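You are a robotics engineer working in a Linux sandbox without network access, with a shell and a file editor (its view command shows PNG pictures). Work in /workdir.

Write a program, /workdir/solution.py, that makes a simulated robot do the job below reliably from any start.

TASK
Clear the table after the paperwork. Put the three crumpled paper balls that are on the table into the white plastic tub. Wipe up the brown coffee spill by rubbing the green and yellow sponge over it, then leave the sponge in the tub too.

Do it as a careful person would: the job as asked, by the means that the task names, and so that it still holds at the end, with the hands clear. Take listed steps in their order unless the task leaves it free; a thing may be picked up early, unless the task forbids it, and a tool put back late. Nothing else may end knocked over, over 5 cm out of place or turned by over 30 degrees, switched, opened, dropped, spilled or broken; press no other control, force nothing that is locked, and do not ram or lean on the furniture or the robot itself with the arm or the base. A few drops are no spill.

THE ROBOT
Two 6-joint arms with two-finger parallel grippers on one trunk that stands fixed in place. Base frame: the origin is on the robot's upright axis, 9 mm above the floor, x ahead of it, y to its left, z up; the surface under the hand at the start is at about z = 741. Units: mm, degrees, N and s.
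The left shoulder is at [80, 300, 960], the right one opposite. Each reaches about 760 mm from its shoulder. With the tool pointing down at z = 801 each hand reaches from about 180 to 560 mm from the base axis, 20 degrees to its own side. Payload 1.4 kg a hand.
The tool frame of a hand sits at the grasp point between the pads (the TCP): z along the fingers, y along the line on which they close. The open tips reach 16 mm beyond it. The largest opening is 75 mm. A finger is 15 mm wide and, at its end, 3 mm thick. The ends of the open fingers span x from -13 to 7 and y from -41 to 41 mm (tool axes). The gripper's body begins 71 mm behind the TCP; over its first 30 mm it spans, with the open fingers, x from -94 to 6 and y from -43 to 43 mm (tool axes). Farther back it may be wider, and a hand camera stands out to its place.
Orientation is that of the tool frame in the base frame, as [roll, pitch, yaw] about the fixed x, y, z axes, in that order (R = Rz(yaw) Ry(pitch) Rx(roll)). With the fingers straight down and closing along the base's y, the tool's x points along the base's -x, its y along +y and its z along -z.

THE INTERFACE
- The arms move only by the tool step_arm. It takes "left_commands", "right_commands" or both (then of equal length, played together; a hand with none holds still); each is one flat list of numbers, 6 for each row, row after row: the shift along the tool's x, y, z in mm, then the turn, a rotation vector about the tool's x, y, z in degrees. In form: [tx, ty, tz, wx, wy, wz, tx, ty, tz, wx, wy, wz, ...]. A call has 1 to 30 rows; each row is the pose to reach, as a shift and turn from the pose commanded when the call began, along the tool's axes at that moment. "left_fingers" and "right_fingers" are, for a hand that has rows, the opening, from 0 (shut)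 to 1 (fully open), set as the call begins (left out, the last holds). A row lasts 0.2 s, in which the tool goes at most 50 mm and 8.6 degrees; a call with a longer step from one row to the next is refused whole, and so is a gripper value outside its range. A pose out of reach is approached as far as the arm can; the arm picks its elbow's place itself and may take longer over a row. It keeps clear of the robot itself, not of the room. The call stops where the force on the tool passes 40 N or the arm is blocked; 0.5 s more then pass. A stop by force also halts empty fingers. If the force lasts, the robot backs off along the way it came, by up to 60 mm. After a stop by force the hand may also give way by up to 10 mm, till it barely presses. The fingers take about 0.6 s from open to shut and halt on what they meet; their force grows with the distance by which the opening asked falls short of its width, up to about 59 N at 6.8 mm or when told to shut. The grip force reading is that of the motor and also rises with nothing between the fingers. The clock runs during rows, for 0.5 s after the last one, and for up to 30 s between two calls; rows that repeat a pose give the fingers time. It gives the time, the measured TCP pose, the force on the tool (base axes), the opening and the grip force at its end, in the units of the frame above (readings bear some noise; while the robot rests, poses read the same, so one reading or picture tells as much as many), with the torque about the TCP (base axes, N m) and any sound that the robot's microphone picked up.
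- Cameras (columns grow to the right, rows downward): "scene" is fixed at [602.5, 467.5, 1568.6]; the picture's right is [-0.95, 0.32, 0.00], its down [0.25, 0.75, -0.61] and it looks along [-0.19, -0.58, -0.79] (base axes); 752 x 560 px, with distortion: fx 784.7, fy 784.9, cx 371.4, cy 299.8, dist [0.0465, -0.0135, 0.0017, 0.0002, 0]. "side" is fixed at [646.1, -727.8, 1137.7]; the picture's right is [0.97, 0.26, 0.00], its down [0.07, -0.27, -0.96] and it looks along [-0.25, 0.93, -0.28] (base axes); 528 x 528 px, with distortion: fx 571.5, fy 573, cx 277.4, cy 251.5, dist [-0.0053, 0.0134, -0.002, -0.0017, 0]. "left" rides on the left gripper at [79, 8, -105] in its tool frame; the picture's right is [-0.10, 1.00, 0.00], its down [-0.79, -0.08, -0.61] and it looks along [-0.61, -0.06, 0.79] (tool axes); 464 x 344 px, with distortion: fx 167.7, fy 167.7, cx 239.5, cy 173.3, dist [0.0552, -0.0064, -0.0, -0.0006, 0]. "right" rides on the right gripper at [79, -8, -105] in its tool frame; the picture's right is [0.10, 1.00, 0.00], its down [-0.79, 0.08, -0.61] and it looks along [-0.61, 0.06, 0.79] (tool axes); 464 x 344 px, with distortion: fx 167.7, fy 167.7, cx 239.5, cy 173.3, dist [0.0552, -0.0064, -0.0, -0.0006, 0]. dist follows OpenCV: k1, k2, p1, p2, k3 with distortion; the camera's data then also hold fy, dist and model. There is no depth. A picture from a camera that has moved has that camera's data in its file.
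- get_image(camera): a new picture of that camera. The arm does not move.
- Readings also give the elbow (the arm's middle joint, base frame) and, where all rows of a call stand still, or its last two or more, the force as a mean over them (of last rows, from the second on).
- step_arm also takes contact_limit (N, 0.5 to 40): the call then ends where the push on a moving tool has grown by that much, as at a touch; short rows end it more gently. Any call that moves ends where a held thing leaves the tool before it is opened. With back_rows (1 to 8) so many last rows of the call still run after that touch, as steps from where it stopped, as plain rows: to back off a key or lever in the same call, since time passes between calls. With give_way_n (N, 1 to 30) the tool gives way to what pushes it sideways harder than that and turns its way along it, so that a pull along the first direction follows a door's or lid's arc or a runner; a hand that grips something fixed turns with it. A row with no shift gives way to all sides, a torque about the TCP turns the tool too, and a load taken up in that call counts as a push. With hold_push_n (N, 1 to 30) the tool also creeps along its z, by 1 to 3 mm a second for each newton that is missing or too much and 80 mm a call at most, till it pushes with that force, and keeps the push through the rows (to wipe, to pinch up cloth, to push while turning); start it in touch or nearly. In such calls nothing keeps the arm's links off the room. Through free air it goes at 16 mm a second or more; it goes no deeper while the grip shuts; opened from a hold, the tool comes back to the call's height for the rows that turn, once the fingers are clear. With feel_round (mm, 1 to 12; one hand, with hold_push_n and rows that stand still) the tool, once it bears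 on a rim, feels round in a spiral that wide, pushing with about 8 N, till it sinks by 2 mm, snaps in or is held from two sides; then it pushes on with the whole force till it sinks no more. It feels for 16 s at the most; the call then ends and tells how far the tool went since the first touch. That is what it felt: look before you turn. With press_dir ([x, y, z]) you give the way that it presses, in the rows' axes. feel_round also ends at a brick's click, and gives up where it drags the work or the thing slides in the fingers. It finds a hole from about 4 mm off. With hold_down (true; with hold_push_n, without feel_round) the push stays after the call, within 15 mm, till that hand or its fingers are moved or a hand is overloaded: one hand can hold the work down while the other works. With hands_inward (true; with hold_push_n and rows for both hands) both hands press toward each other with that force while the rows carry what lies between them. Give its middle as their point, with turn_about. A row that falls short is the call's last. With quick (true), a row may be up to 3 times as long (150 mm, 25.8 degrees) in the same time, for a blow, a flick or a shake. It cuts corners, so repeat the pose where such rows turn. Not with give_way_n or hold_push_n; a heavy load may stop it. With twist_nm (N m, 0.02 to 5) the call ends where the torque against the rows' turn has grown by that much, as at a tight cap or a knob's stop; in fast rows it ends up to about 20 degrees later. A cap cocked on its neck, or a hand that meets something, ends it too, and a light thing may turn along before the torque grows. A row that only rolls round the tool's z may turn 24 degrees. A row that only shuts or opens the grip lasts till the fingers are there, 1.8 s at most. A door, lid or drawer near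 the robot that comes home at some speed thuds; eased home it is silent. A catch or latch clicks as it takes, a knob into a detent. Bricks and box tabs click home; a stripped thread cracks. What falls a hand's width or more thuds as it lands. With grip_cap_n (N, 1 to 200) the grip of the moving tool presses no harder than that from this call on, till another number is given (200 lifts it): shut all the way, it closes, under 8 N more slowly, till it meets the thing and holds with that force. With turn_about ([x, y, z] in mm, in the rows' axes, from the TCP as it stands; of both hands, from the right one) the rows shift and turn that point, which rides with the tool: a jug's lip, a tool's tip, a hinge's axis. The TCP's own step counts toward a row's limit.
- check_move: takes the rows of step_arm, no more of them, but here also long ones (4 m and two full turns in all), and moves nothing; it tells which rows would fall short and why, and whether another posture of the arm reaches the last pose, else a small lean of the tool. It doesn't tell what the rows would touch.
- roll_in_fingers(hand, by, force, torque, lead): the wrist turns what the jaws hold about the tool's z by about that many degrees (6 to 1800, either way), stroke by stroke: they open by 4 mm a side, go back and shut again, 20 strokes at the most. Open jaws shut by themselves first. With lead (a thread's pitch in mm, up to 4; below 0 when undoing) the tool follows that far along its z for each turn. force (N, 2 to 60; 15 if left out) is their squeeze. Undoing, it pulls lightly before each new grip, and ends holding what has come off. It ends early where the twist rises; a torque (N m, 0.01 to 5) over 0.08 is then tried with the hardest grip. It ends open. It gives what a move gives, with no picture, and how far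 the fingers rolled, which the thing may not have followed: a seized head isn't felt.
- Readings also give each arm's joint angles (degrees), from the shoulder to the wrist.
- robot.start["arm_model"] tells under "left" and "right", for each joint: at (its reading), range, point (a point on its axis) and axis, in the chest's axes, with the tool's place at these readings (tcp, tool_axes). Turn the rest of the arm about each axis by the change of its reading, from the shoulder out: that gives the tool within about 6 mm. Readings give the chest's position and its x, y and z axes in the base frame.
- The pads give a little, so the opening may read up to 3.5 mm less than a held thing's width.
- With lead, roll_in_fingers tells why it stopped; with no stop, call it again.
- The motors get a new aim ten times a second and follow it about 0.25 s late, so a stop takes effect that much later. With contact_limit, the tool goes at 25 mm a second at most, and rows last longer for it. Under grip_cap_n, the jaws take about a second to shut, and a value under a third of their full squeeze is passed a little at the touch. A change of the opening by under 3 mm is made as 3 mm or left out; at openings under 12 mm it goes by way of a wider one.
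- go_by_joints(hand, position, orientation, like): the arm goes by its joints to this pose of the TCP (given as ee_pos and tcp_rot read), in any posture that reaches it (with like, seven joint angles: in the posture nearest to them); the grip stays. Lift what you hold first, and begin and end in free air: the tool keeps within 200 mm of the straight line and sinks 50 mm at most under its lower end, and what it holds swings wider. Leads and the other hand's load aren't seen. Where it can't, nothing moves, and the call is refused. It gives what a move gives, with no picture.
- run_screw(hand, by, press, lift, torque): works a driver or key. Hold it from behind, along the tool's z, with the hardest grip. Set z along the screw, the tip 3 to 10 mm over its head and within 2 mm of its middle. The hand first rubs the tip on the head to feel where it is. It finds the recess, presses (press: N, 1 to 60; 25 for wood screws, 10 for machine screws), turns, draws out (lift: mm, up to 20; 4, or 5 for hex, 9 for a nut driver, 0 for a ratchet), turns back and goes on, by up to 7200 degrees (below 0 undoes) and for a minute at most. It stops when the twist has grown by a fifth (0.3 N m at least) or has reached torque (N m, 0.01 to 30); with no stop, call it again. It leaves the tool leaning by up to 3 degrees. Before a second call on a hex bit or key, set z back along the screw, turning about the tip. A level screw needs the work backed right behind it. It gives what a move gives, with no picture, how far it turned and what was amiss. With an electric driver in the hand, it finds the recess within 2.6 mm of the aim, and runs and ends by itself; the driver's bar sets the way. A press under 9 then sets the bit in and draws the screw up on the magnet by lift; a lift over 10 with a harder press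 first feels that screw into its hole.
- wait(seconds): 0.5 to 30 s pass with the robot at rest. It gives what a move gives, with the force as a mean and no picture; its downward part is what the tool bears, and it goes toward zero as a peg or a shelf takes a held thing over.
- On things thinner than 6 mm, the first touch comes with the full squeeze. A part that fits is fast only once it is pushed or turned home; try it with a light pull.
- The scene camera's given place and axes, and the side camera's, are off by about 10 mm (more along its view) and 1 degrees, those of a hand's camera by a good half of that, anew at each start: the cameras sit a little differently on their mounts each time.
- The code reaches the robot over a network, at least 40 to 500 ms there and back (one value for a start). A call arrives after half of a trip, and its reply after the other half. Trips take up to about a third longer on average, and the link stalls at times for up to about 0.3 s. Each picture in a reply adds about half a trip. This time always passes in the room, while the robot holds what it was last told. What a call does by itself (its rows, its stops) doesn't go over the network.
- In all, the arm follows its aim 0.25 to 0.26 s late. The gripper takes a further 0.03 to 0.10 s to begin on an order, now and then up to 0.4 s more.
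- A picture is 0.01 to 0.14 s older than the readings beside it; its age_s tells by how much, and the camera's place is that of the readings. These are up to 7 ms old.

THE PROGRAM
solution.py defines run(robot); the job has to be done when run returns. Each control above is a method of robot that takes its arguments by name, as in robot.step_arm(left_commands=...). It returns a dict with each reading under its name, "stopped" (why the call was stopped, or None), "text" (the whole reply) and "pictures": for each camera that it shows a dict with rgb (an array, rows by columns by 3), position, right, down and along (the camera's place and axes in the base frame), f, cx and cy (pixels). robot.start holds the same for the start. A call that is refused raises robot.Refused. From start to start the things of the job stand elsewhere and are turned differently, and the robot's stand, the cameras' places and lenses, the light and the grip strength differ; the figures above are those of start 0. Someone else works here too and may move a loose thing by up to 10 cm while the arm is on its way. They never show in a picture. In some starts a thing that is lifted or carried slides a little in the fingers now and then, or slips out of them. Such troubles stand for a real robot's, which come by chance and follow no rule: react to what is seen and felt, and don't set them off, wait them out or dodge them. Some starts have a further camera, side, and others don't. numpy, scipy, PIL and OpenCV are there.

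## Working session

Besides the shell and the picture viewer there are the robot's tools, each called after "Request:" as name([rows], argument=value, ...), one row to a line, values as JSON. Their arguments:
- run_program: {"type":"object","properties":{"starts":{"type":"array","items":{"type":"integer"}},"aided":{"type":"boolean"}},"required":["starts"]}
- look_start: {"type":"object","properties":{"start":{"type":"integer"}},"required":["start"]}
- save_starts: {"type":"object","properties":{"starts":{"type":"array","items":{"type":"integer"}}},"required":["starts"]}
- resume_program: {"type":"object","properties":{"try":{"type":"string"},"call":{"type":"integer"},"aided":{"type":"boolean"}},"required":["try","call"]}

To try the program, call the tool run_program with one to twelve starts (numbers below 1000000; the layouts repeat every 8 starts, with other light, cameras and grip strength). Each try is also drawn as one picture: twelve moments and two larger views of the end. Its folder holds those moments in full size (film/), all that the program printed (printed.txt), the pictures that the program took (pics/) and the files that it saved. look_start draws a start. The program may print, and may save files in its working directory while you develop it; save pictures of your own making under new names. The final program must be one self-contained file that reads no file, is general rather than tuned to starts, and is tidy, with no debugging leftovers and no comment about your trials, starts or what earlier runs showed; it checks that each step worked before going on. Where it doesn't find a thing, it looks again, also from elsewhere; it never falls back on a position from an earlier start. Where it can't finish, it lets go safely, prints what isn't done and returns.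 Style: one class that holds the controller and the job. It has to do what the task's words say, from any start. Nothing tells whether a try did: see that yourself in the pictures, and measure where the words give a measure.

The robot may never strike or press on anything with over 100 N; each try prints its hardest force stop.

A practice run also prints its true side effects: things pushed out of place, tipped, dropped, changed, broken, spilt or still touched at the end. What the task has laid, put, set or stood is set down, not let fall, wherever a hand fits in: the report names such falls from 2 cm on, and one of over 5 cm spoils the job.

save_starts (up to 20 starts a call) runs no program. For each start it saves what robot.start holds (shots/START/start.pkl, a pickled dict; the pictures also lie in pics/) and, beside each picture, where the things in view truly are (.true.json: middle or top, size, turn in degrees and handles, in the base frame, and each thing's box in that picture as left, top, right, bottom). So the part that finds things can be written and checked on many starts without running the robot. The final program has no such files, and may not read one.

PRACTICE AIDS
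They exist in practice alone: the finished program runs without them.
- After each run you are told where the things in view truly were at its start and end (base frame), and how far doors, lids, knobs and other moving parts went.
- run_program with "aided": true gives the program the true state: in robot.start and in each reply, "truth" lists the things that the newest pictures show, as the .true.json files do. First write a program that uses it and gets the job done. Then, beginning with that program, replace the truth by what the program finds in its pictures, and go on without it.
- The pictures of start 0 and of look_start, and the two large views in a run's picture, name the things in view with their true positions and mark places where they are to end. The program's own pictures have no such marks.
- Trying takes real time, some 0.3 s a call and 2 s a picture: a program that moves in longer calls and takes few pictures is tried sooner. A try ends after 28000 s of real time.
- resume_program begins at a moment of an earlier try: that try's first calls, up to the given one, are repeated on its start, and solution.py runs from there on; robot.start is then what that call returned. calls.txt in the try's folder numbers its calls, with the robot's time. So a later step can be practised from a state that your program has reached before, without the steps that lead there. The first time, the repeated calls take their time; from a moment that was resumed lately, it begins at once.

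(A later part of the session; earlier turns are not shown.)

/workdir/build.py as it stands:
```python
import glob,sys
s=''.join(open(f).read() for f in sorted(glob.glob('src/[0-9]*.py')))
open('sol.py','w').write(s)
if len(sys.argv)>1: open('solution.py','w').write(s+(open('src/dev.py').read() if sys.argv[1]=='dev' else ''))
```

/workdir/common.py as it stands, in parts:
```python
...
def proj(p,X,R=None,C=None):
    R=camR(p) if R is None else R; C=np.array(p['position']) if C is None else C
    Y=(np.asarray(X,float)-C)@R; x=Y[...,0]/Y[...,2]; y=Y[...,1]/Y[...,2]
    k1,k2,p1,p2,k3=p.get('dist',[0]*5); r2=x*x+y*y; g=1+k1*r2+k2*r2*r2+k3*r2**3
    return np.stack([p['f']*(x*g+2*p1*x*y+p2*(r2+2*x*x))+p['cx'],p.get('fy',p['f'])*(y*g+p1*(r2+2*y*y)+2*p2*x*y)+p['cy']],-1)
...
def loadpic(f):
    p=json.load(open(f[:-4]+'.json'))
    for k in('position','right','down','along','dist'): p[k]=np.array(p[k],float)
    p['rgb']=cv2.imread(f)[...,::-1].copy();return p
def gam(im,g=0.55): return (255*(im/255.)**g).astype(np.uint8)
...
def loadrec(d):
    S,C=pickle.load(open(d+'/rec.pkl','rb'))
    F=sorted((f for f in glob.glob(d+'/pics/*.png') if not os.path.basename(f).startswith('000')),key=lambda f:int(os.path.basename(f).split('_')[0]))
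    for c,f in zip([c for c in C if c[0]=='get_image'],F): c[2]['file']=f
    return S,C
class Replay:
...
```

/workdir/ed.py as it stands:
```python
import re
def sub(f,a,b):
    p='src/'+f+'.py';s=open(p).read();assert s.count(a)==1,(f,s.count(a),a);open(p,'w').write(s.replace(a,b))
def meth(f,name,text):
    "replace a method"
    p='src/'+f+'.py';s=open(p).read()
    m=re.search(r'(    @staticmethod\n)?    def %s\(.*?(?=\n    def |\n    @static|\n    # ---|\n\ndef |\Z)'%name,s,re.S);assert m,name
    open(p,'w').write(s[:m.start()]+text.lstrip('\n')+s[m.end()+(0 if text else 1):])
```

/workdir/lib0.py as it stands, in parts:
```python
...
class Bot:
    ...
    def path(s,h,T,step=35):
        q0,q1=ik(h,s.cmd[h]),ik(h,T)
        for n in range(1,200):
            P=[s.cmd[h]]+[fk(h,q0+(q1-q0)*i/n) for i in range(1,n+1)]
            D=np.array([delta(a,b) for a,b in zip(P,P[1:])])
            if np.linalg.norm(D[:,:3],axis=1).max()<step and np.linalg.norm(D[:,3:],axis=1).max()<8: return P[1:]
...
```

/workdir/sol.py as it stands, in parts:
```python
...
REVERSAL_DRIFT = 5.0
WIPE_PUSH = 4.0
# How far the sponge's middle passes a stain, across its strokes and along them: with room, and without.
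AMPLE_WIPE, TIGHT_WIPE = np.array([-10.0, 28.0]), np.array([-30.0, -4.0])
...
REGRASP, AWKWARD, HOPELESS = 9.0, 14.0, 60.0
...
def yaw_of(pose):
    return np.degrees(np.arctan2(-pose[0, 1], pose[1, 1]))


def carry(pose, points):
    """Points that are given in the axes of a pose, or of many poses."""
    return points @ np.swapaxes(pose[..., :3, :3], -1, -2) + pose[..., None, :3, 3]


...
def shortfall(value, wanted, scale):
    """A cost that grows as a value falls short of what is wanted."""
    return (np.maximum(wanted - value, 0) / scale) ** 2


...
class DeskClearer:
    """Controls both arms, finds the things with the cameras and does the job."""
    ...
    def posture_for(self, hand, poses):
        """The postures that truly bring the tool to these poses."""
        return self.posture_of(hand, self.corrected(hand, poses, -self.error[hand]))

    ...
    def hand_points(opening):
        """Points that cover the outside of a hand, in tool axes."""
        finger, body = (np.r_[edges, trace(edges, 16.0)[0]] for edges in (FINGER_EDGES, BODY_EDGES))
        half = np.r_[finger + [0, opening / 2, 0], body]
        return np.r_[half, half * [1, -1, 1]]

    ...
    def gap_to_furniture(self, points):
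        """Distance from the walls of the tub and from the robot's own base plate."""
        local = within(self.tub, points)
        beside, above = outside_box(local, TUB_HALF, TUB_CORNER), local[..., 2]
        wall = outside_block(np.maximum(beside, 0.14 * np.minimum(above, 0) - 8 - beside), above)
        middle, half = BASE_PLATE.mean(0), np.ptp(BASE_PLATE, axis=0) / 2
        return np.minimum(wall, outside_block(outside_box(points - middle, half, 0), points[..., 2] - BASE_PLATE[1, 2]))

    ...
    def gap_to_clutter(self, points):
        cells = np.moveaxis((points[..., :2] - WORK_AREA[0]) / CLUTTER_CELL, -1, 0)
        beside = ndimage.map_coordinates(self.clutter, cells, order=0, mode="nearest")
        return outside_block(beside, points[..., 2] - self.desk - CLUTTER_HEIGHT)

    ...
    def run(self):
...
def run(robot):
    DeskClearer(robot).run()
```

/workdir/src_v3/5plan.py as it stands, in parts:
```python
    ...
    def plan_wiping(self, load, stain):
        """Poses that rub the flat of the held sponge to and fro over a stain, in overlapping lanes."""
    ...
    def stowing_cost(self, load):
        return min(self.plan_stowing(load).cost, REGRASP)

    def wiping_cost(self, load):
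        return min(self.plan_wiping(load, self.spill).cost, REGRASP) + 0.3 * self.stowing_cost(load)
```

Request:
run_program(starts=[140728], aided=true)

```text
start 140728: the program ran to its end; ended at 387 s after 173 calls; force stops 1, the hardest at 40 N; side effects: none; picture: runs/034_start140728/film.png
truly, at the start (base frame, mm): paper ball middle [610.0, -200.0, 762.0], turned -171.0 degrees; white tub middle [460.0, 64.0, 792.0], turned -176.0 degrees; paper ball middle [565.0, -95.0, 762.0], turned -83.0 degrees; paper ball middle [715.0, 25.0, 762.0], turned -58.0 degrees; sponge middle [425.0, -96.0, 758.0]; loose job slip middle [552.0, 431.0, 742.0], its own corners [[514.0, 482.0, 742.0], [517.0, 377.0, 742.0], [591.0, 380.0, 742.0], [587.0, 485.0, 742.0]], 100% lying open; rubber stamp middle [528.0, 560.0, 781.0], turned -96.0 degrees; stapler arm middle [704.0, -343.0, 782.0], turned to -0.0 degrees (shut 0.0, open 5.0); staple magazine middle [703.0, -327.0, 766.0], slid to 0.0 (shut 0.0, open 60.0); staple carrier middle [704.0, -344.0, 770.0], turned to -0.0 degrees (shut 0.0, open 10.0); slip pad middle [655.0, 468.0, 746.0], turned -81.0 degrees; eraser middle [662.0, 143.0, 747.0], turned -156.0 degrees; stapler middle [704.0, -344.0, 750.0], turned -177.0 degrees; third printed page middle [414.0, -665.0, 742.0], its own corners [[511.0, -481.0, 742.0], [295.0, -494.0, 742.0], [317.0, -849.0, 745.0], [532.0, -836.0, 743.0]], 100% lying open; second printed page middle [416.0, -667.0, 742.0], its own corners [[515.0, -483.0, 742.0], [299.0, -494.0, 742.0], [317.0, -850.0, 746.0], [533.0, -839.0, 744.0]], 100% lying open; first printed page middle [415.0, -668.0, 743.0], its own corners [[513.0, -484.0, 742.0], [298.0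, -496.0, 742.0], [317.0, -851.0, 746.0], [533.0, -840.0, 744.0]], 100% lying open
truly, at the end (base frame, mm): paper ball middle [429.0, 32.0, 765.0], turned -100.0 degrees; white tub middle [459.0, 71.0, 792.0], turned -173.0 degrees; paper ball middle [372.0, 64.0, 765.0], turned -105.0 degrees; paper ball middle [468.0, 61.0, 764.0], turned -159.0 degrees; sponge middle [521.0, 91.0, 780.0]; third printed page middle [414.0, -665.0, 742.0], its own corners [[511.0, -481.0, 742.0], [295.0, -494.0, 742.0], [317.0, -849.0, 745.0], [532.0, -836.0, 743.0]], 100% lying open; first printed page middle [415.0, -668.0, 743.0], its own corners [[513.0, -484.0, 742.0], [298.0, -496.0, 742.0], [317.0, -851.0, 746.0], [533.0, -840.0, 744.0]], 100% lying open; second printed page middle [416.0, -667.0, 742.0], its own corners [[515.0, -483.0, 742.0], [299.0, -494.0, 742.0], [317.0, -850.0, 746.0], [533.0, -839.0, 744.0]], 100% lying open
truly, parts that move: stapler arm turns from 0 (shut) to 5 (open) degrees: -0 at the start, -0 to -0 on the way, -0 at the end; staple magazine slides from 0 (shut) to 60 (open) mm: 0 at the start, 0 to 0 on the way, 0 at the end; staple carrier turns from 0 (shut) to 10 (open) degrees: -0 at the start, -0 to -0 on the way, -0 at the end; punch lever turns from 0 (shut) to 17 (open) degrees: -0 at the start, -0 to -0 on the way, -0 at the end; punch pins slides from 0 (shut) to 9 (open) mm: -0 at the start, -0 to -0 on the way, -0 at the end
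The desk is cleared.
calls 173 cpu 43
```

```bash
cd /workdir && cp final_v3.py solution.py; ./lg 034_start140728 260 | grep -v came_along | tail -32
```

```text
#124 stow kind3 -> True 
#124 plan r(418 -93 766|80 t30) c1.3 T3.2 
#124 plan l(417 -94 769|-100 t21) c2.6 T12.7 
#129 refind [right, scene] -> S(419 -94 756|79 t0) 
#129 plan r(419 -93 766|79 t40) c1.1 T3.2 
#132 close_look right S(419 -94 756|79 t0) -> (427 -94 756|77 t0) 
#137 fing right 0 14.0 w=39.3 f=8.4 tool (428 -93 766|77 t40) trail [-2 -2 -6] F[-2.3, -0.7, 2.3]
#139 pick_up right S(418 -94 756|80 t0) -> True Srg[7 0 7]
 #146 STOP stopped in row 7 (right hand): the force on the tool passed its limit at 40 N (the readings are from after the stop); the commanded pose is now the measured one stops so far:1, the hardest at 40 N stopped in row 7 (right hand):the force on the tool 
 #147 stops so far:1, the hardest at 40 N
 #148 stops so far:1, the hardest at 40 N
#148 rub arr(12, 4, 4) -> None 
 #149 stops so far:1, the hardest at 40 N
 #151 stops so far:1, the hardest at 40 N
#152 coffee_left [right, right] -> arr(0, 3) 
#152 wipe -> True 
 #153 stops so far:1, the hardest at 40 N
 #156 stops so far:1, the hardest at 40 N
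 #159 stops so far:1, the hardest at 40 N
 #160 stops so far:1, the hardest at 40 N
 #161 right hand out of reach, approached as far as the arm can:row 1 (row 1: the arm can't take that pose from this posture; short by 0.0 mm and 6.0 degrees) stops so far:1, the hardest at 40 N
 #162 stops so far:1, the hardest at 40 N
 #164 stops so far:1, the hardest at 40 N
 #166 stops so far:1, the hardest at 40 N
#166 set_down (498 90 775|12 t41) 45 -> S(519 104 800|17 t0) v5.0 
 #167 stops so far:1, the hardest at 40 N
 #168 stops so far:1, the hardest at 40 N
 #169 stops so far:1, the hardest at 40 N
#171 count_in_tub kind1 -> 1 
#171 stow kind1 -> True 
 #172 stops so far:1, the hardest at 40 N
 #173 stops so far:1, the hardest at 40 N
```

```bash
cd /workdir && cat > t56.py <<'E'
from common import *
from sol import *
import sol,sys
np.set_printoptions(precision=0,suppress=True,linewidth=200)
d='runs/034_start140728'
S,C=loadrec(d)
for n in range(140,149):
    c=C[n-1];r=c[2]
    print(n,len(c[1].get('right_commands',[]))//6,r['t'],np.array(r['right_ee_pos']),np.array(r['right_contact_force']),np.array(r['right_joint angles']),r['right_grip_width'])
print(C[144][2]['text'][-700:]);print(C[145][2]['text'][:500])
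R=Replay(d);J=sol.DeskClearer(R)
class Stop(Exception): pass
def f(poses):
    pts=J.hand_points(40)
    print('desk',J.desk,'spill',J.spill.mean(0),'err',J.error['right'],'grip',J.held.grip[:3,3])
    for p in poses:
        P=carry(p,pts);print(p[:3,3],J.posture_for('right',p),'low %.0f'%(P[:,2].min()-J.desk),pts[P[:,2].argmin()],'furn %.0f'%J.gap_to_furniture(P).min(),'clut %.0f'%J.gap_to_clutter(P).min(), 'yaw %.0f'%yaw_of(p))
    raise Stop
J.rub=f
try: J.run()
except Stop: pass
E
python t56.py; ls runs/034_start140728/film runs/033_start140728/film | tr '\n' ' '
```

```text
140 17 309.4 [ 466. -306.  899.] [ 6.  0. -0.] [ -1.   7.   0. 125.   5.  89.  -0.] 36.3
141 11 312.2 [ 468. -309.  797.] [-1.  1.  2.] [ -2.  23.   0. 135. -22.  89.  -0.] 36.3
142 4 313.6 [ 469. -309.  768.] [-1.  0.  5.] [ -2.  29.   0. 136. -30.  89.  -0.] 36.3
143 6 315.5 [ 472. -309.  764.] [-2.  0.  7.] [ -2.  31.   0. 136. -32.  89.  -0.] 36.3
144 30 322.2 [ 491. -281.  765.] [0. 5. 8.] [  0.  34.   0. 135. -39.  85.   2.] 33.3
145 30 328.9 [ 540. -213.  765.] [-2.  6.  7.] [ 11.  40.   0. 119. -29.  94.  10.] 33.3
146 30 330.9 [ 555. -276.  769.] [2. 0. 1.] [  0.  41.   0. 116. -27.  84.   3.] 33.3
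147 8 333.1 [ 542. -284.  835.] [ 2. -0. -2.] [ -0.  28.   0. 116. -12.  84.   2.] 33.3
148 6 335.0 [ 536. -297.  899.] [ 1.  1. -4.] [ -4.  18.   0. 116.  -4.  76.   1.] 33.3
.1, -75.4]
left_contact_force: [-0.4, 1.2, 1.0]
left_ft_torque: [0.02, -0.01, -0.05]
left_grip_width: 74.9
left_grasp_force: 0.0
left_joint angles: [-104.6, -19.9, 0.0, 114.7, 84.1, 90.2, 0.0]
left_elbow: [78.0, 231.9, 1208.1]
right_ee_pos: [539.5, -213.4, 764.9]
right_tcp_rot: [172.6, 49.1, 176.1]
right_contact_force: [-2.0, 5.7, 6.8]
right_ft_torque: [-0.12, 0.19, -0.15]
right_grip_width: 33.3
right_grasp_force: 10.0
right_joint angles: [10.6, 40.0, 0.0, 119.2, -28.7, 93.6, 9.5]
right_elbow: [247.0, -265.0, 1162.0]
right joints allow a turn about the tool's z of: [110.0, -130.0]
chest position: [-0.2, 0.0, 959.9]
chest axes: [[1.0, 0.0, 0.0003], [0.0, 1.0, -0.0001], [-0.0003, 0.0001, 1.0]]
t: 330.9
left_ee_pos: [24.4, 435.6, 1006.4]
left_tcp_rot: [179.8, 1.1, -75.5]
left_contact_force: [0.0, 0.6, -0.4]
left_ft_torque: [-0.02, 0.0, -0.01]
left_grip_width: 74.9
left_grasp_force: 0.1
left_joint angles: [-104.5, -19.9, 0.0, 114.7, 84.1, 90.2, 0.0]
left_elbow: [78.0, 231.9, 1208.1]
right_ee_pos: [555.4, -276.5, 768.9]
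right_tcp_rot: [170.6, 49.1, 176.2]
right_contact_force: [2.5, 0.1, 0.7]
right_ft_torque: [0.0, 0.17, 0.05]
right_grip_width: 33.3
right_grasp_force: 10.6
right_joint ang
desk 741.0362853401159 spill [ 507. -248.  741.] err [ 3. -3.  1.  4.  0.  2.] grip [7. 0. 7.]
[ 469. -311.  766.] [ -2.  29. 136. -29.   1.  -0.] low 8 [ 7. 20. 16.] furn 142 clut 74 yaw -0
[ 469. -180.  766.] [ 20.  32. 130. -24. -13. -17.] low 8 [ 7. 20. 16.] furn 111 clut 84 yaw -0
[ 469. -311.  766.] [ -2.  29. 136. -29.   1.  -0.] low 8 [ 7. 20. 16.] furn 142 clut 74 yaw -0
[ 495. -311.  766.] [ -1.  33. 129. -26.   1.  -1.] low 8 [ 7. 20. 16.] furn 168 clut 97 yaw -0
[ 495. -180.  766.] [ 19.  35. 123. -21. -12. -16.] low 8 [ 7. 20. 16.] furn 112 clut 107 yaw -0
[ 495. -311.  766.] [ -1.  33. 129. -26.   1.  -1.] low 8 [ 7. 20. 16.] furn 168 clut 97 yaw -0
[ 521. -311.  766.] [ -1.  36. 122. -22.   1.  -1.] low 8 [ 7. 20. 16.] furn 194 clut 87 yaw -0
[ 521. -180.  766.] [ 18.  39. 116. -18. -11. -15.] low 8 [ 7. 20. 16.] furn 114 clut 134 yaw -0
[ 521. -311.  766.] [ -1.  36. 122. -22.   1.  -1.] low 8 [ 7. 20. 16.] furn 194 clut 87 yaw -0
[ 548. -311.  766.] [ -1.  40. 114. -18.   1.  -1.] low 8 [ 7. 20. 16.] furn 221 clut 82 yaw -0
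[ 548. -180.  766.] [ 17.  42. 109. -14. -11. -14.] low 8 [ 7. 20. 16.] furn 115 clut 134 yaw -0
[ 548. -311.  766.] [ -1.  40. 114. -18.   1.  -1.] low 8 [ 7. 20. 16.] furn 221 clut 82 yaw -0
runs/033_start140728/film: 00_0s.png 01_25s.png 02_59s.png 03_105s.png 04_127s.png 05_149s.png 06_177s.png 07_217s.png 08_258s.png 09_299s.png 10_366s.png 11_408s.png  runs/034_start140728/film: 00_0s.png 01_25s.png 02_59s.png 03_106s.png 04_127s.png 05_150s.png 06_168s.png 07_196s.png 08_231s.png 09_282s.png 10_345s.png 11_387s.png 
```

```bash
cd /workdir && cat > solution.py <<'E'
def run(robot):
    for c in ("right", "scene", "side"):
        try:
            r = robot.get_image(camera=c)
            print(c, [{k: v for k, v in t.items() if k != "box"} for t in r["truth"] if t["name"] == "sponge"])
        except Exception as e:
            print(c, e)
E
python - <<'E'
from common import *
S,C=loadrec('runs/034_start140728')
print(C[145][2]['text'][-600:])
for n in (142,143,144,145,146,147): print(n,C[n-1][2]['right_tcp_rot'],C[n-1][2]['right_ft_torque'],np.round(np.reshape(C[n-1][1]['right_commands'],(-1,6))[[0,-1]],1).tolist())
E
```

```text
 49.1, 176.2]
right_contact_force: [2.5, 0.1, 0.7]
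right_ft_torque: [0.0, 0.17, 0.05]
right_grip_width: 33.3
right_grasp_force: 10.6
right_joint angles: [0.4, 40.6, 0.0, 116.5, -26.6, 83.8, 2.8]
right_elbow: [252.1, -299.1, 1159.9]
right joints allow a turn about the tool's z of: [110.0, -120.0]
chest position: [0.0, -0.1, 959.9]
chest axes: [[1.0, 0.0, 0.0001], [0.0, 1.0, 0.0], [-0.0001, 0.0, 1.0]]
stops so far: 1, the hardest at 40 N
stopped in row 7 (right hand): the force on the tool passed its limit at 40 N (the readings are from after the stop); the commanded pose is now the measured one
142 [178.8, 45.1, 178.4] [-0.01, 0.13, 0.02] [[3.7, -0.0, 3.5, 0.0, 0.0, -0.0], [23.7, -0.1, 22.1, 0.0, 0.0, -0.0]]
143 [178.8, 45.8, 178.4] [0.0, 0.14, 0.02] [[0.0, 0.0, 0.0, 0.0, 0.0, 0.0], [0.0, 0.0, 0.0, 0.0, 0.0, 0.0]]
144 [172.3, 50.0, 176.7] [0.07, 0.1, -0.02] [[-0.2, 0.2, 0.2, 0.0, 0.0, -0.0], [-1.2, 3.8, 1.2, -0.0, 0.0, 0.0]]
145 [172.6, 49.1, 176.1] [-0.12, 0.19, -0.15] [[-9.3, -2.0, 9.0, 0.0, -0.0, -0.0], [-36.0, 67.8, 36.6, -0.5, 0.1, 0.4]]
146 [170.6, 49.1, 176.2] [0.0, 0.17, 0.05] [[-0.5, -16.5, -0.2, 0.1, -0.0, -0.1], [-20.9, -55.7, 18.0, 0.4, -0.0, -0.4]]
147 [171.7, 47.2, 176.4] [0.05, -0.07, 0.0] [[-2.7, 0.1, -2.2, -0.0, 0.0, -0.0], [-55.7, 1.8, -57.4, -0.0, 0.0, -0.0]]
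```

Request:
resume_program(try="034_start140728", call=146, aided=true)

```text
start 140728: the program ran to its end; ended at 332 s after 3 calls; force stops 1, the hardest at 40 N; side effects: sponge is still touched; picture: runs/035_start140728/film.png
truly, at the start (base frame, mm): paper ball middle [610.0, -200.0, 762.0], turned -171.0 degrees; white tub middle [460.0, 64.0, 792.0], turned -176.0 degrees; paper ball middle [565.0, -95.0, 762.0], turned -83.0 degrees; paper ball middle [715.0, 25.0, 762.0], turned -58.0 degrees; sponge middle [425.0, -96.0, 758.0]; loose job slip middle [552.0, 431.0, 742.0], its own corners [[514.0, 482.0, 742.0], [517.0, 377.0, 742.0], [591.0, 380.0, 742.0], [587.0, 485.0, 742.0]], 100% lying open; rubber stamp middle [528.0, 560.0, 781.0], turned -96.0 degrees; stapler arm middle [704.0, -343.0, 782.0], turned to -0.0 degrees (shut 0.0, open 5.0); staple magazine middle [703.0, -327.0, 766.0], slid to 0.0 (shut 0.0, open 60.0); staple carrier middle [704.0, -344.0, 770.0], turned to -0.0 degrees (shut 0.0, open 10.0); slip pad middle [655.0, 468.0, 746.0], turned -81.0 degrees; eraser middle [662.0, 143.0, 747.0], turned -156.0 degrees; stapler middle [704.0, -344.0, 750.0], turned -177.0 degrees; third printed page middle [414.0, -665.0, 742.0], its own corners [[511.0, -481.0, 742.0], [295.0, -494.0, 742.0], [317.0, -849.0, 745.0], [532.0, -836.0, 743.0]], 100% lying open; second printed page middle [416.0, -667.0, 742.0], its own corners [[515.0, -483.0, 742.0], [299.0, -494.0, 742.0], [317.0, -850.0, 746.0], [533.0, -839.0, 744.0]], 100% lying open; first printed page middle [415.0, -668.0, 743.0], its own corners [[513.0, -484.0, 742.0], [298.0, -496.0, 742.0], [317.0, -851.0, 746.0], [533.0, -840.0, 744.0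]], 100% lying open
truly, at the end (base frame, mm): paper ball middle [436.0, 34.0, 765.0], turned -105.0 degrees; white tub middle [459.0, 64.0, 792.0], turned -176.0 degrees; paper ball middle [372.0, 62.0, 765.0], turned -108.0 degrees; paper ball middle [481.0, 72.0, 765.0], turned -147.0 degrees; sponge middle [554.0, -274.0, 759.0]; staple magazine middle [703.0, -327.0, 766.0], slid to 0.0 (shut 0.0, open 60.0); staple carrier middle [704.0, -344.0, 770.0], turned to -0.0 degrees (shut 0.0, open 10.0); stapler arm middle [704.0, -343.0, 782.0], turned to -0.0 degrees (shut 0.0, open 5.0); stapler middle [704.0, -344.0, 750.0], turned -177.0 degrees; cardboard tray middle [697.0, -620.0, 767.0], turned -176.0 degrees; third printed page middle [414.0, -665.0, 742.0], its own corners [[511.0, -481.0, 742.0], [295.0, -494.0, 742.0], [317.0, -849.0, 745.0], [532.0, -836.0, 743.0]], 100% lying open; second printed page middle [416.0, -667.0, 742.0], its own corners [[515.0, -483.0, 742.0], [299.0, -494.0, 742.0], [317.0, -850.0, 746.0], [533.0, -839.0, 744.0]], 100% lying open; first printed page middle [415.0, -668.0, 743.0], its own corners [[513.0, -484.0, 742.0], [298.0, -496.0, 742.0], [317.0, -851.0, 746.0], [533.0, -840.0, 744.0]], 100% lying open; eraser middle [662.0, 143.0, 747.0], turned -156.0 degrees
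truly, parts that move: stapler arm turns from 0 (shut) to 5 (open) degrees: -0 at the start, -0 to -0 on the way, -0 at the end; staple magazine slides from 0 (shut) to 60 (open) mm: 0 at the start, 0 to 0 on the way, 0 at the end; staple carrier turns from 0 (shut) to 10 (open) degrees: -0 at the start, -0 to -0 on the way, -0 at the end; punch lever turns from 0 (shut) to 17 (open) degrees: -0 at the start, -0 to -0 on the way, -0 at the end; punch pins slides from 0 (shut) to 9 (open) mm: -0 at the start, -0 to -0 on the way, -0 at the end
right [{'name': 'sponge', 'centre': [554.0, -274.0, 759.0], 'corners': [[514.0, -308.0, 758.0], [598.0, -301.0, 771.0], [591.0, -239.0, 752.0], [509.0, -245.0, 748.0]], 'top_z': 779.0}]
scene [{'name': 'sponge', 'centre': [554.0, -274.0, 759.0], 'corners': [[514.0, -308.0, 758.0], [598.0, -301.0, 771.0], [591.0, -239.0, 752.0], [509.0, -245.0, 748.0]], 'top_z': 779.0}]
side [{'name': 'sponge', 'centre': [554.0, -274.0, 759.0], 'corners': [[514.0, -308.0, 758.0], [598.0, -301.0, 771.0], [591.0, -239.0, 752.0], [509.0, -245.0, 748.0]], 'top_z': 779.0}]
```

```bash
cd /workdir && cp final_v3.py solution.py; ls runs/035*/pics/*.png; python - <<'E'
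from common import *
T=[]
for f in sorted(glob.glob('runs/035*/pics/*.png')):
    p=loadpic(f);im=gam(p['rgb'][...,::-1],.6)
    if 'right' not in f:
        u=proj(p,[500,-277,810]).astype(int);h=110 if 'scene' in f else 150
        im=cv2.copyMakeBorder(im,h,h,h,h,0)[u[1]:u[1]+2*h,u[0]:u[0]+2*h]
    T.append(cv2.resize(im,(int(480*im.shape[1]/im.shape[0]),480),interpolation=cv2.INTER_CUBIC))
cv2.imwrite('v/a.png',np.hstack(T))
E
```

```text
runs/035_start140728/pics/177_right.png
runs/035_start140728/pics/178_scene.png
runs/035_start140728/pics/179_side.png
```

View /workdir/v/a.png

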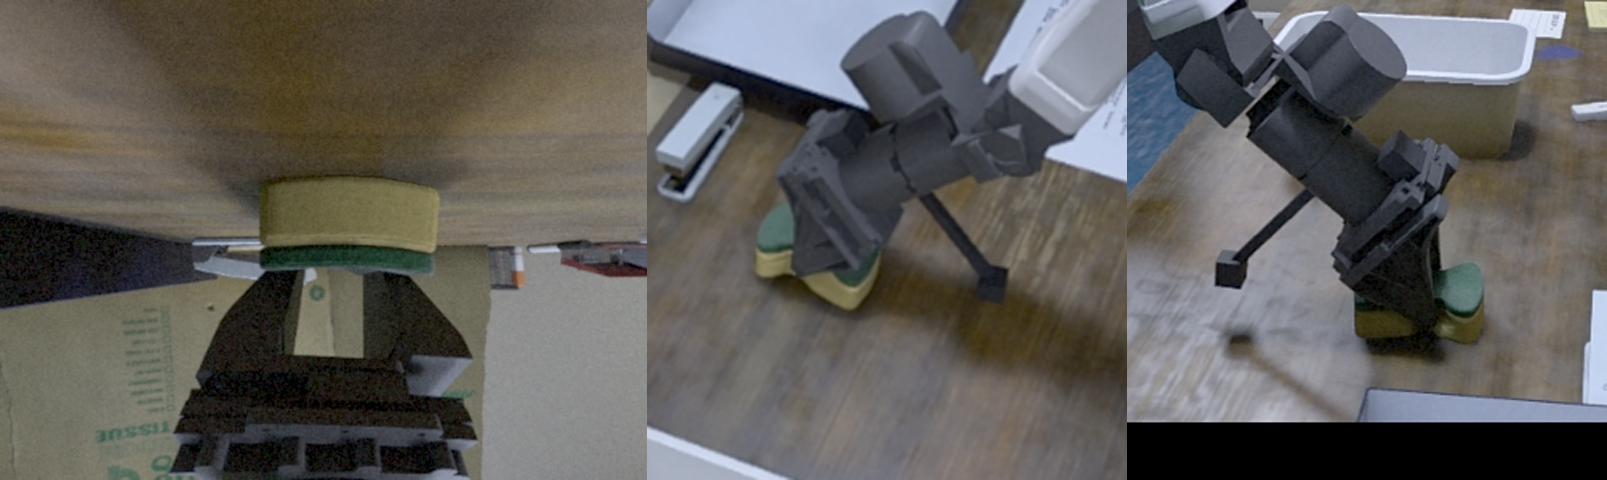

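```bash
cd /workdir && cat > t57.py <<'E'
from common import *
import re
rows=[]
for d in sorted(glob.glob('runs/0*')):
    if not os.path.exists(d+'/rec.pkl') or int(d[5:8])<11: continue
    S,C=pickle.load(open(d+'/rec.pkl','rb'))
    P=[(n,c) for n,c in enumerate(C,1) if 'hold_push_n' in c[1]]
    if not P: continue
    L=[l for l in open(d+'/log.txt') if re.search(r'set_fingers \w+ 0 14.0',l) and int(l[1:].split('-')[0])<P[0][0]]
    if not L: continue
    m=re.search(r'w=([\d.]+).*tool \(\S+ \S+ (\d+)\|\S+ t(\d+)',L[-1])
    T=[t for t in S.get('truth') or [] if t['name']=='white tub']
    desk=T[0]['centre'][2]-50 if T else np.nan
    h='right' if 'right_commands' in P[0][1][1] else 'left'
    g=C[int(L[-1][1:].split('-')[0])][2][h+'_ee_pos'][2]
    z=min(c[2][h+'_ee_pos'][2] for n,c in P[:4]);F=max(np.linalg.norm(c[2][h+'_contact_force']) for n,c in P)
    rows.append((int(m[3]),int(m[2])-desk,z-g,F,any(c[2]['stopped'] for n,c in P),d[5:]))
R=np.array([r[:5] for r in rows],float)
for lo,hi in((0,15),(15,25),(25,35),(35,60)):
    q=R[(R[:,0]>=lo)&(R[:,0]<hi)]
    if len(q): print(lo,hi,len(q),'grip height %.1f..%.1f'%(np.nanmin(q[:,1]),np.nanmax(q[:,1])),'sink %.1f (min %.1f)'%(q[:,2].mean(),q[:,2].min()),'F %.1f'%q[:,3].max(),'stops',q[:,4].sum())
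print([r for r in rows if r[4] or r[0]>=35])
E
python t57.py | cut -c1-900
```

```text
0 15 17 grip height 19.0..28.0 sink -6.2 (min -12.2) F 19.3 stops 0.0
15 25 13 grip height 22.0..31.0 sink -5.3 (min -9.0) F 22.6 stops 0.0
25 35 23 grip height 21.0..27.0 sink -2.6 (min -10.3) F 18.2 stops 0.0
35 60 2 grip height 20.0..24.0 sink -2.5 (min -3.8) F 11.1 stops 1.0
[(51, 20.0, -3.800000000000068, np.float64(11.140017953306897), False, '015_start18'), (40, 24.0, -1.1000000000000227, np.float64(9.466255859631094), True, '034_start140728')]
```

```bash
cd /workdir && cat > e8.py <<'E'
from ed import *
meth('5plan','wiping_cost','''
    def wiping_cost(self, load):
        """How ill a grip suits wiping, which wants fairly upright fingers, and the stowing that follows."""
        slant = shortfall(-load.grip[2, 2], np.cos(np.radians(WIPE_TILT)), 0.07)
        return min(self.plan_wiping(load, self.spill).cost + slant, REGRASP) + 0.3 * self.stowing_cost(load)
''')
sub('1head','WIPE_PUSH = 4.0\n','WIPE_PUSH, WIPE_TILT = 4.0, 31.0\n')
E
python e8.py; tail -5 src/5plan.py; python build.py dev
```

```text
    def wiping_cost(self, load):
        """How ill a grip suits wiping, which wants fairly upright fingers, and the stowing that follows."""
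        slant = shortfall(-load.grip[2, 2], np.cos(np.radians(WIPE_TILT)), 0.07)
        return min(self.plan_wiping(load, self.spill).cost + slant, REGRASP) + 0.3 * self.stowing_cost(load)
```

Request:
run_program(starts=[140728], aided=true)

```text
start 140728: the program ran to its end; ended at 477 s after 211 calls; force stops 0; side effects: none; picture: runs/036_start140728/film.png
truly, at the start (base frame, mm): paper ball middle [610.0, -200.0, 762.0], turned -171.0 degrees; white tub middle [460.0, 64.0, 792.0], turned -176.0 degrees; paper ball middle [565.0, -95.0, 762.0], turned -83.0 degrees; paper ball middle [715.0, 25.0, 762.0], turned -58.0 degrees; sponge middle [425.0, -96.0, 758.0]; loose job slip middle [552.0, 431.0, 742.0], its own corners [[514.0, 482.0, 742.0], [517.0, 377.0, 742.0], [591.0, 380.0, 742.0], [587.0, 485.0, 742.0]], 100% lying open; rubber stamp middle [528.0, 560.0, 781.0], turned -96.0 degrees; stapler arm middle [704.0, -343.0, 782.0], turned to -0.0 degrees (shut 0.0, open 5.0); staple magazine middle [703.0, -327.0, 766.0], slid to 0.0 (shut 0.0, open 60.0); staple carrier middle [704.0, -344.0, 770.0], turned to -0.0 degrees (shut 0.0, open 10.0); slip pad middle [655.0, 468.0, 746.0], turned -81.0 degrees; eraser middle [662.0, 143.0, 747.0], turned -156.0 degrees; stapler middle [704.0, -344.0, 750.0], turned -177.0 degrees; third printed page middle [414.0, -665.0, 742.0], its own corners [[511.0, -481.0, 742.0], [295.0, -494.0, 742.0], [317.0, -849.0, 745.0], [532.0, -836.0, 743.0]], 100% lying open; second printed page middle [416.0, -667.0, 742.0], its own corners [[515.0, -483.0, 742.0], [299.0, -494.0, 742.0], [317.0, -850.0, 746.0], [533.0, -839.0, 744.0]], 100% lying open; first printed page middle [415.0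, -668.0, 743.0], its own corners [[513.0, -484.0, 742.0], [298.0, -496.0, 742.0], [317.0, -851.0, 746.0], [533.0, -840.0, 744.0]], 100% lying open
truly, at the end (base frame, mm): paper ball middle [420.0, 28.0, 765.0], turned -112.0 degrees; white tub middle [448.0, 65.0, 792.0], turned -175.0 degrees; paper ball middle [364.0, 58.0, 765.0], turned -91.0 degrees; paper ball middle [430.0, 87.0, 765.0], turned -134.0 degrees; sponge middle [498.0, 71.0, 761.0]
truly, parts that move: stapler arm turns from 0 (shut) to 5 (open) degrees: -0 at the start, -0 to -0 on the way, -0 at the end; staple magazine slides from 0 (shut) to 60 (open) mm: 0 at the start, 0 to 0 on the way, 0 at the end; staple carrier turns from 0 (shut) to 10 (open) degrees: -0 at the start, -0 to -0 on the way, -0 at the end; punch lever turns from 0 (shut) to 17 (open) degrees: -0 at the start, -0 to -0 on the way, -0 at the end; punch pins slides from 0 (shut) to 9 (open) mm: -0 at the start, -0 to -0 on the way, -0 at the end
The desk is cleared.
calls 211 cpu 48
```

```bash
cd /workdir && cp final_v3.py solution.py; ./lg 036_start140728 160 | grep -v came_along | tail -18
```

```text
#138 count_in_tub kind3 -> 3 
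#158 take_stock -> None [S(417 -93 756|80 t0)][ 508 -247 741]
#161 balls_in_tub left -> 3 
#161 count_in_tub kind3 -> 3 
#161 stow kind3 -> True 
#161 plan r(417 -92 766|80 t30) c1.4 T2.0 
#161 plan l(416 -93 769|-100 t21) c2.6 T11.6 
#166 refind [right, scene] -> S(420 -93 756|79 t0) 
#166 plan r(420 -92 766|79 t30) c1.4 T1.9 
#169 close_look right S(420 -93 756|79 t0) -> (426 -93 756|81 t0) 
#174 fing right 0 14.0 w=39.6 f=8.8 tool (428 -91 766|80 t31) trail [-6 -3 0] F[-1.6, -0.7, 3.0]
#176 pick_up right S(417 -93 756|80 t0) -> True Srg[7 0 7]
#186 rub arr(12, 4, 4) -> None 
#190 coffee_left [right, right] -> arr(0, 3) 
#190 wipe -> True 
#204 set_down (498 75 779|88 t26) 45 -> S(500 72 770|87 t0) v5.0 
#209 count_in_tub kind1 -> 1 
#209 stow kind1 -> True 
```

```bash
cd /workdir && ./lg 036_start140728 200 | grep -v 'came_along\| plan [rl]' | head -28 | tail -18
```

```text
#73 fing right 0 16.0 w=34.6 f=11.3 tool (613 -197 765|30 t26) trail [-3 -3 -8] F[-1.8, 0.5, 1.8]
#75 pick_up right B(594 -192 763) v11.2 -> True Brg[ 6 0 -2]
#84 fing right 60.0 w=59.7 f=0.1 tool (437 43 771|87 t15) trail [-1 -3 -6] F[0.1, 0.7, 1.0] span 110
#89 set_down (437 41 767|87 t15) 45 -> B(436 36 771|87 t0) v5.0 
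#92 refind [right, scene] -> B(714 23 763) v6.4 
#95 close_look right B(714 23 763) v6.4 -> (723 15 765) 
#103 fing right 0 16.0 w=32.0 f=13.2 tool (730 32 793|54 t67) trail [ -6 -7 -23] F[6.8, 4.2, -2.6]
#105 pick_up right B(703 23 763) v9.8 -> True Brg[31 0 -3]
 #113 STOP stopped in row 7 (right hand): the held thing left the tool; the commanded pose is now the measured one stopped in row 7 (right hand):the held thing left the tool; the commanded pose is now
#114 set_down (495 75 780|13 t30) 45 -> None 
#135 take_stock -> None [S(417 -93 756|81 t0)][ 508 -247 741]
#138 balls_in_tub left -> 3 
#138 count_in_tub kind3 -> 3 
#158 take_stock -> None [S(417 -93 756|80 t0)][ 508 -247 741]
#161 balls_in_tub left -> 3 
#161 count_in_tub kind3 -> 3 
#161 stow kind3 -> True 
#166 refind [right, scene] -> S(420 -93 756|79 t0) 
```

```bash
cd /workdir && python build.py final && awk 'length>120' solution.py; diff solution.py final_v3.py; cp solution.py final_v4.py
```

```text
46c46
< WIPE_PUSH, WIPE_TILT = 4.0, 31.0
---
> WIPE_PUSH = 4.0
984,986c984
<         """How ill a grip suits wiping, which wants fairly upright fingers, and the stowing that follows."""
<         slant = shortfall(-load.grip[2, 2], np.cos(np.radians(WIPE_TILT)), 0.07)
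<         return min(self.plan_wiping(load, self.spill).cost + slant, REGRASP) + 0.3 * self.stowing_cost(load)
---
>         return min(self.plan_wiping(load, self.spill).cost, REGRASP) + 0.3 * self.stowing_cost(load)
```

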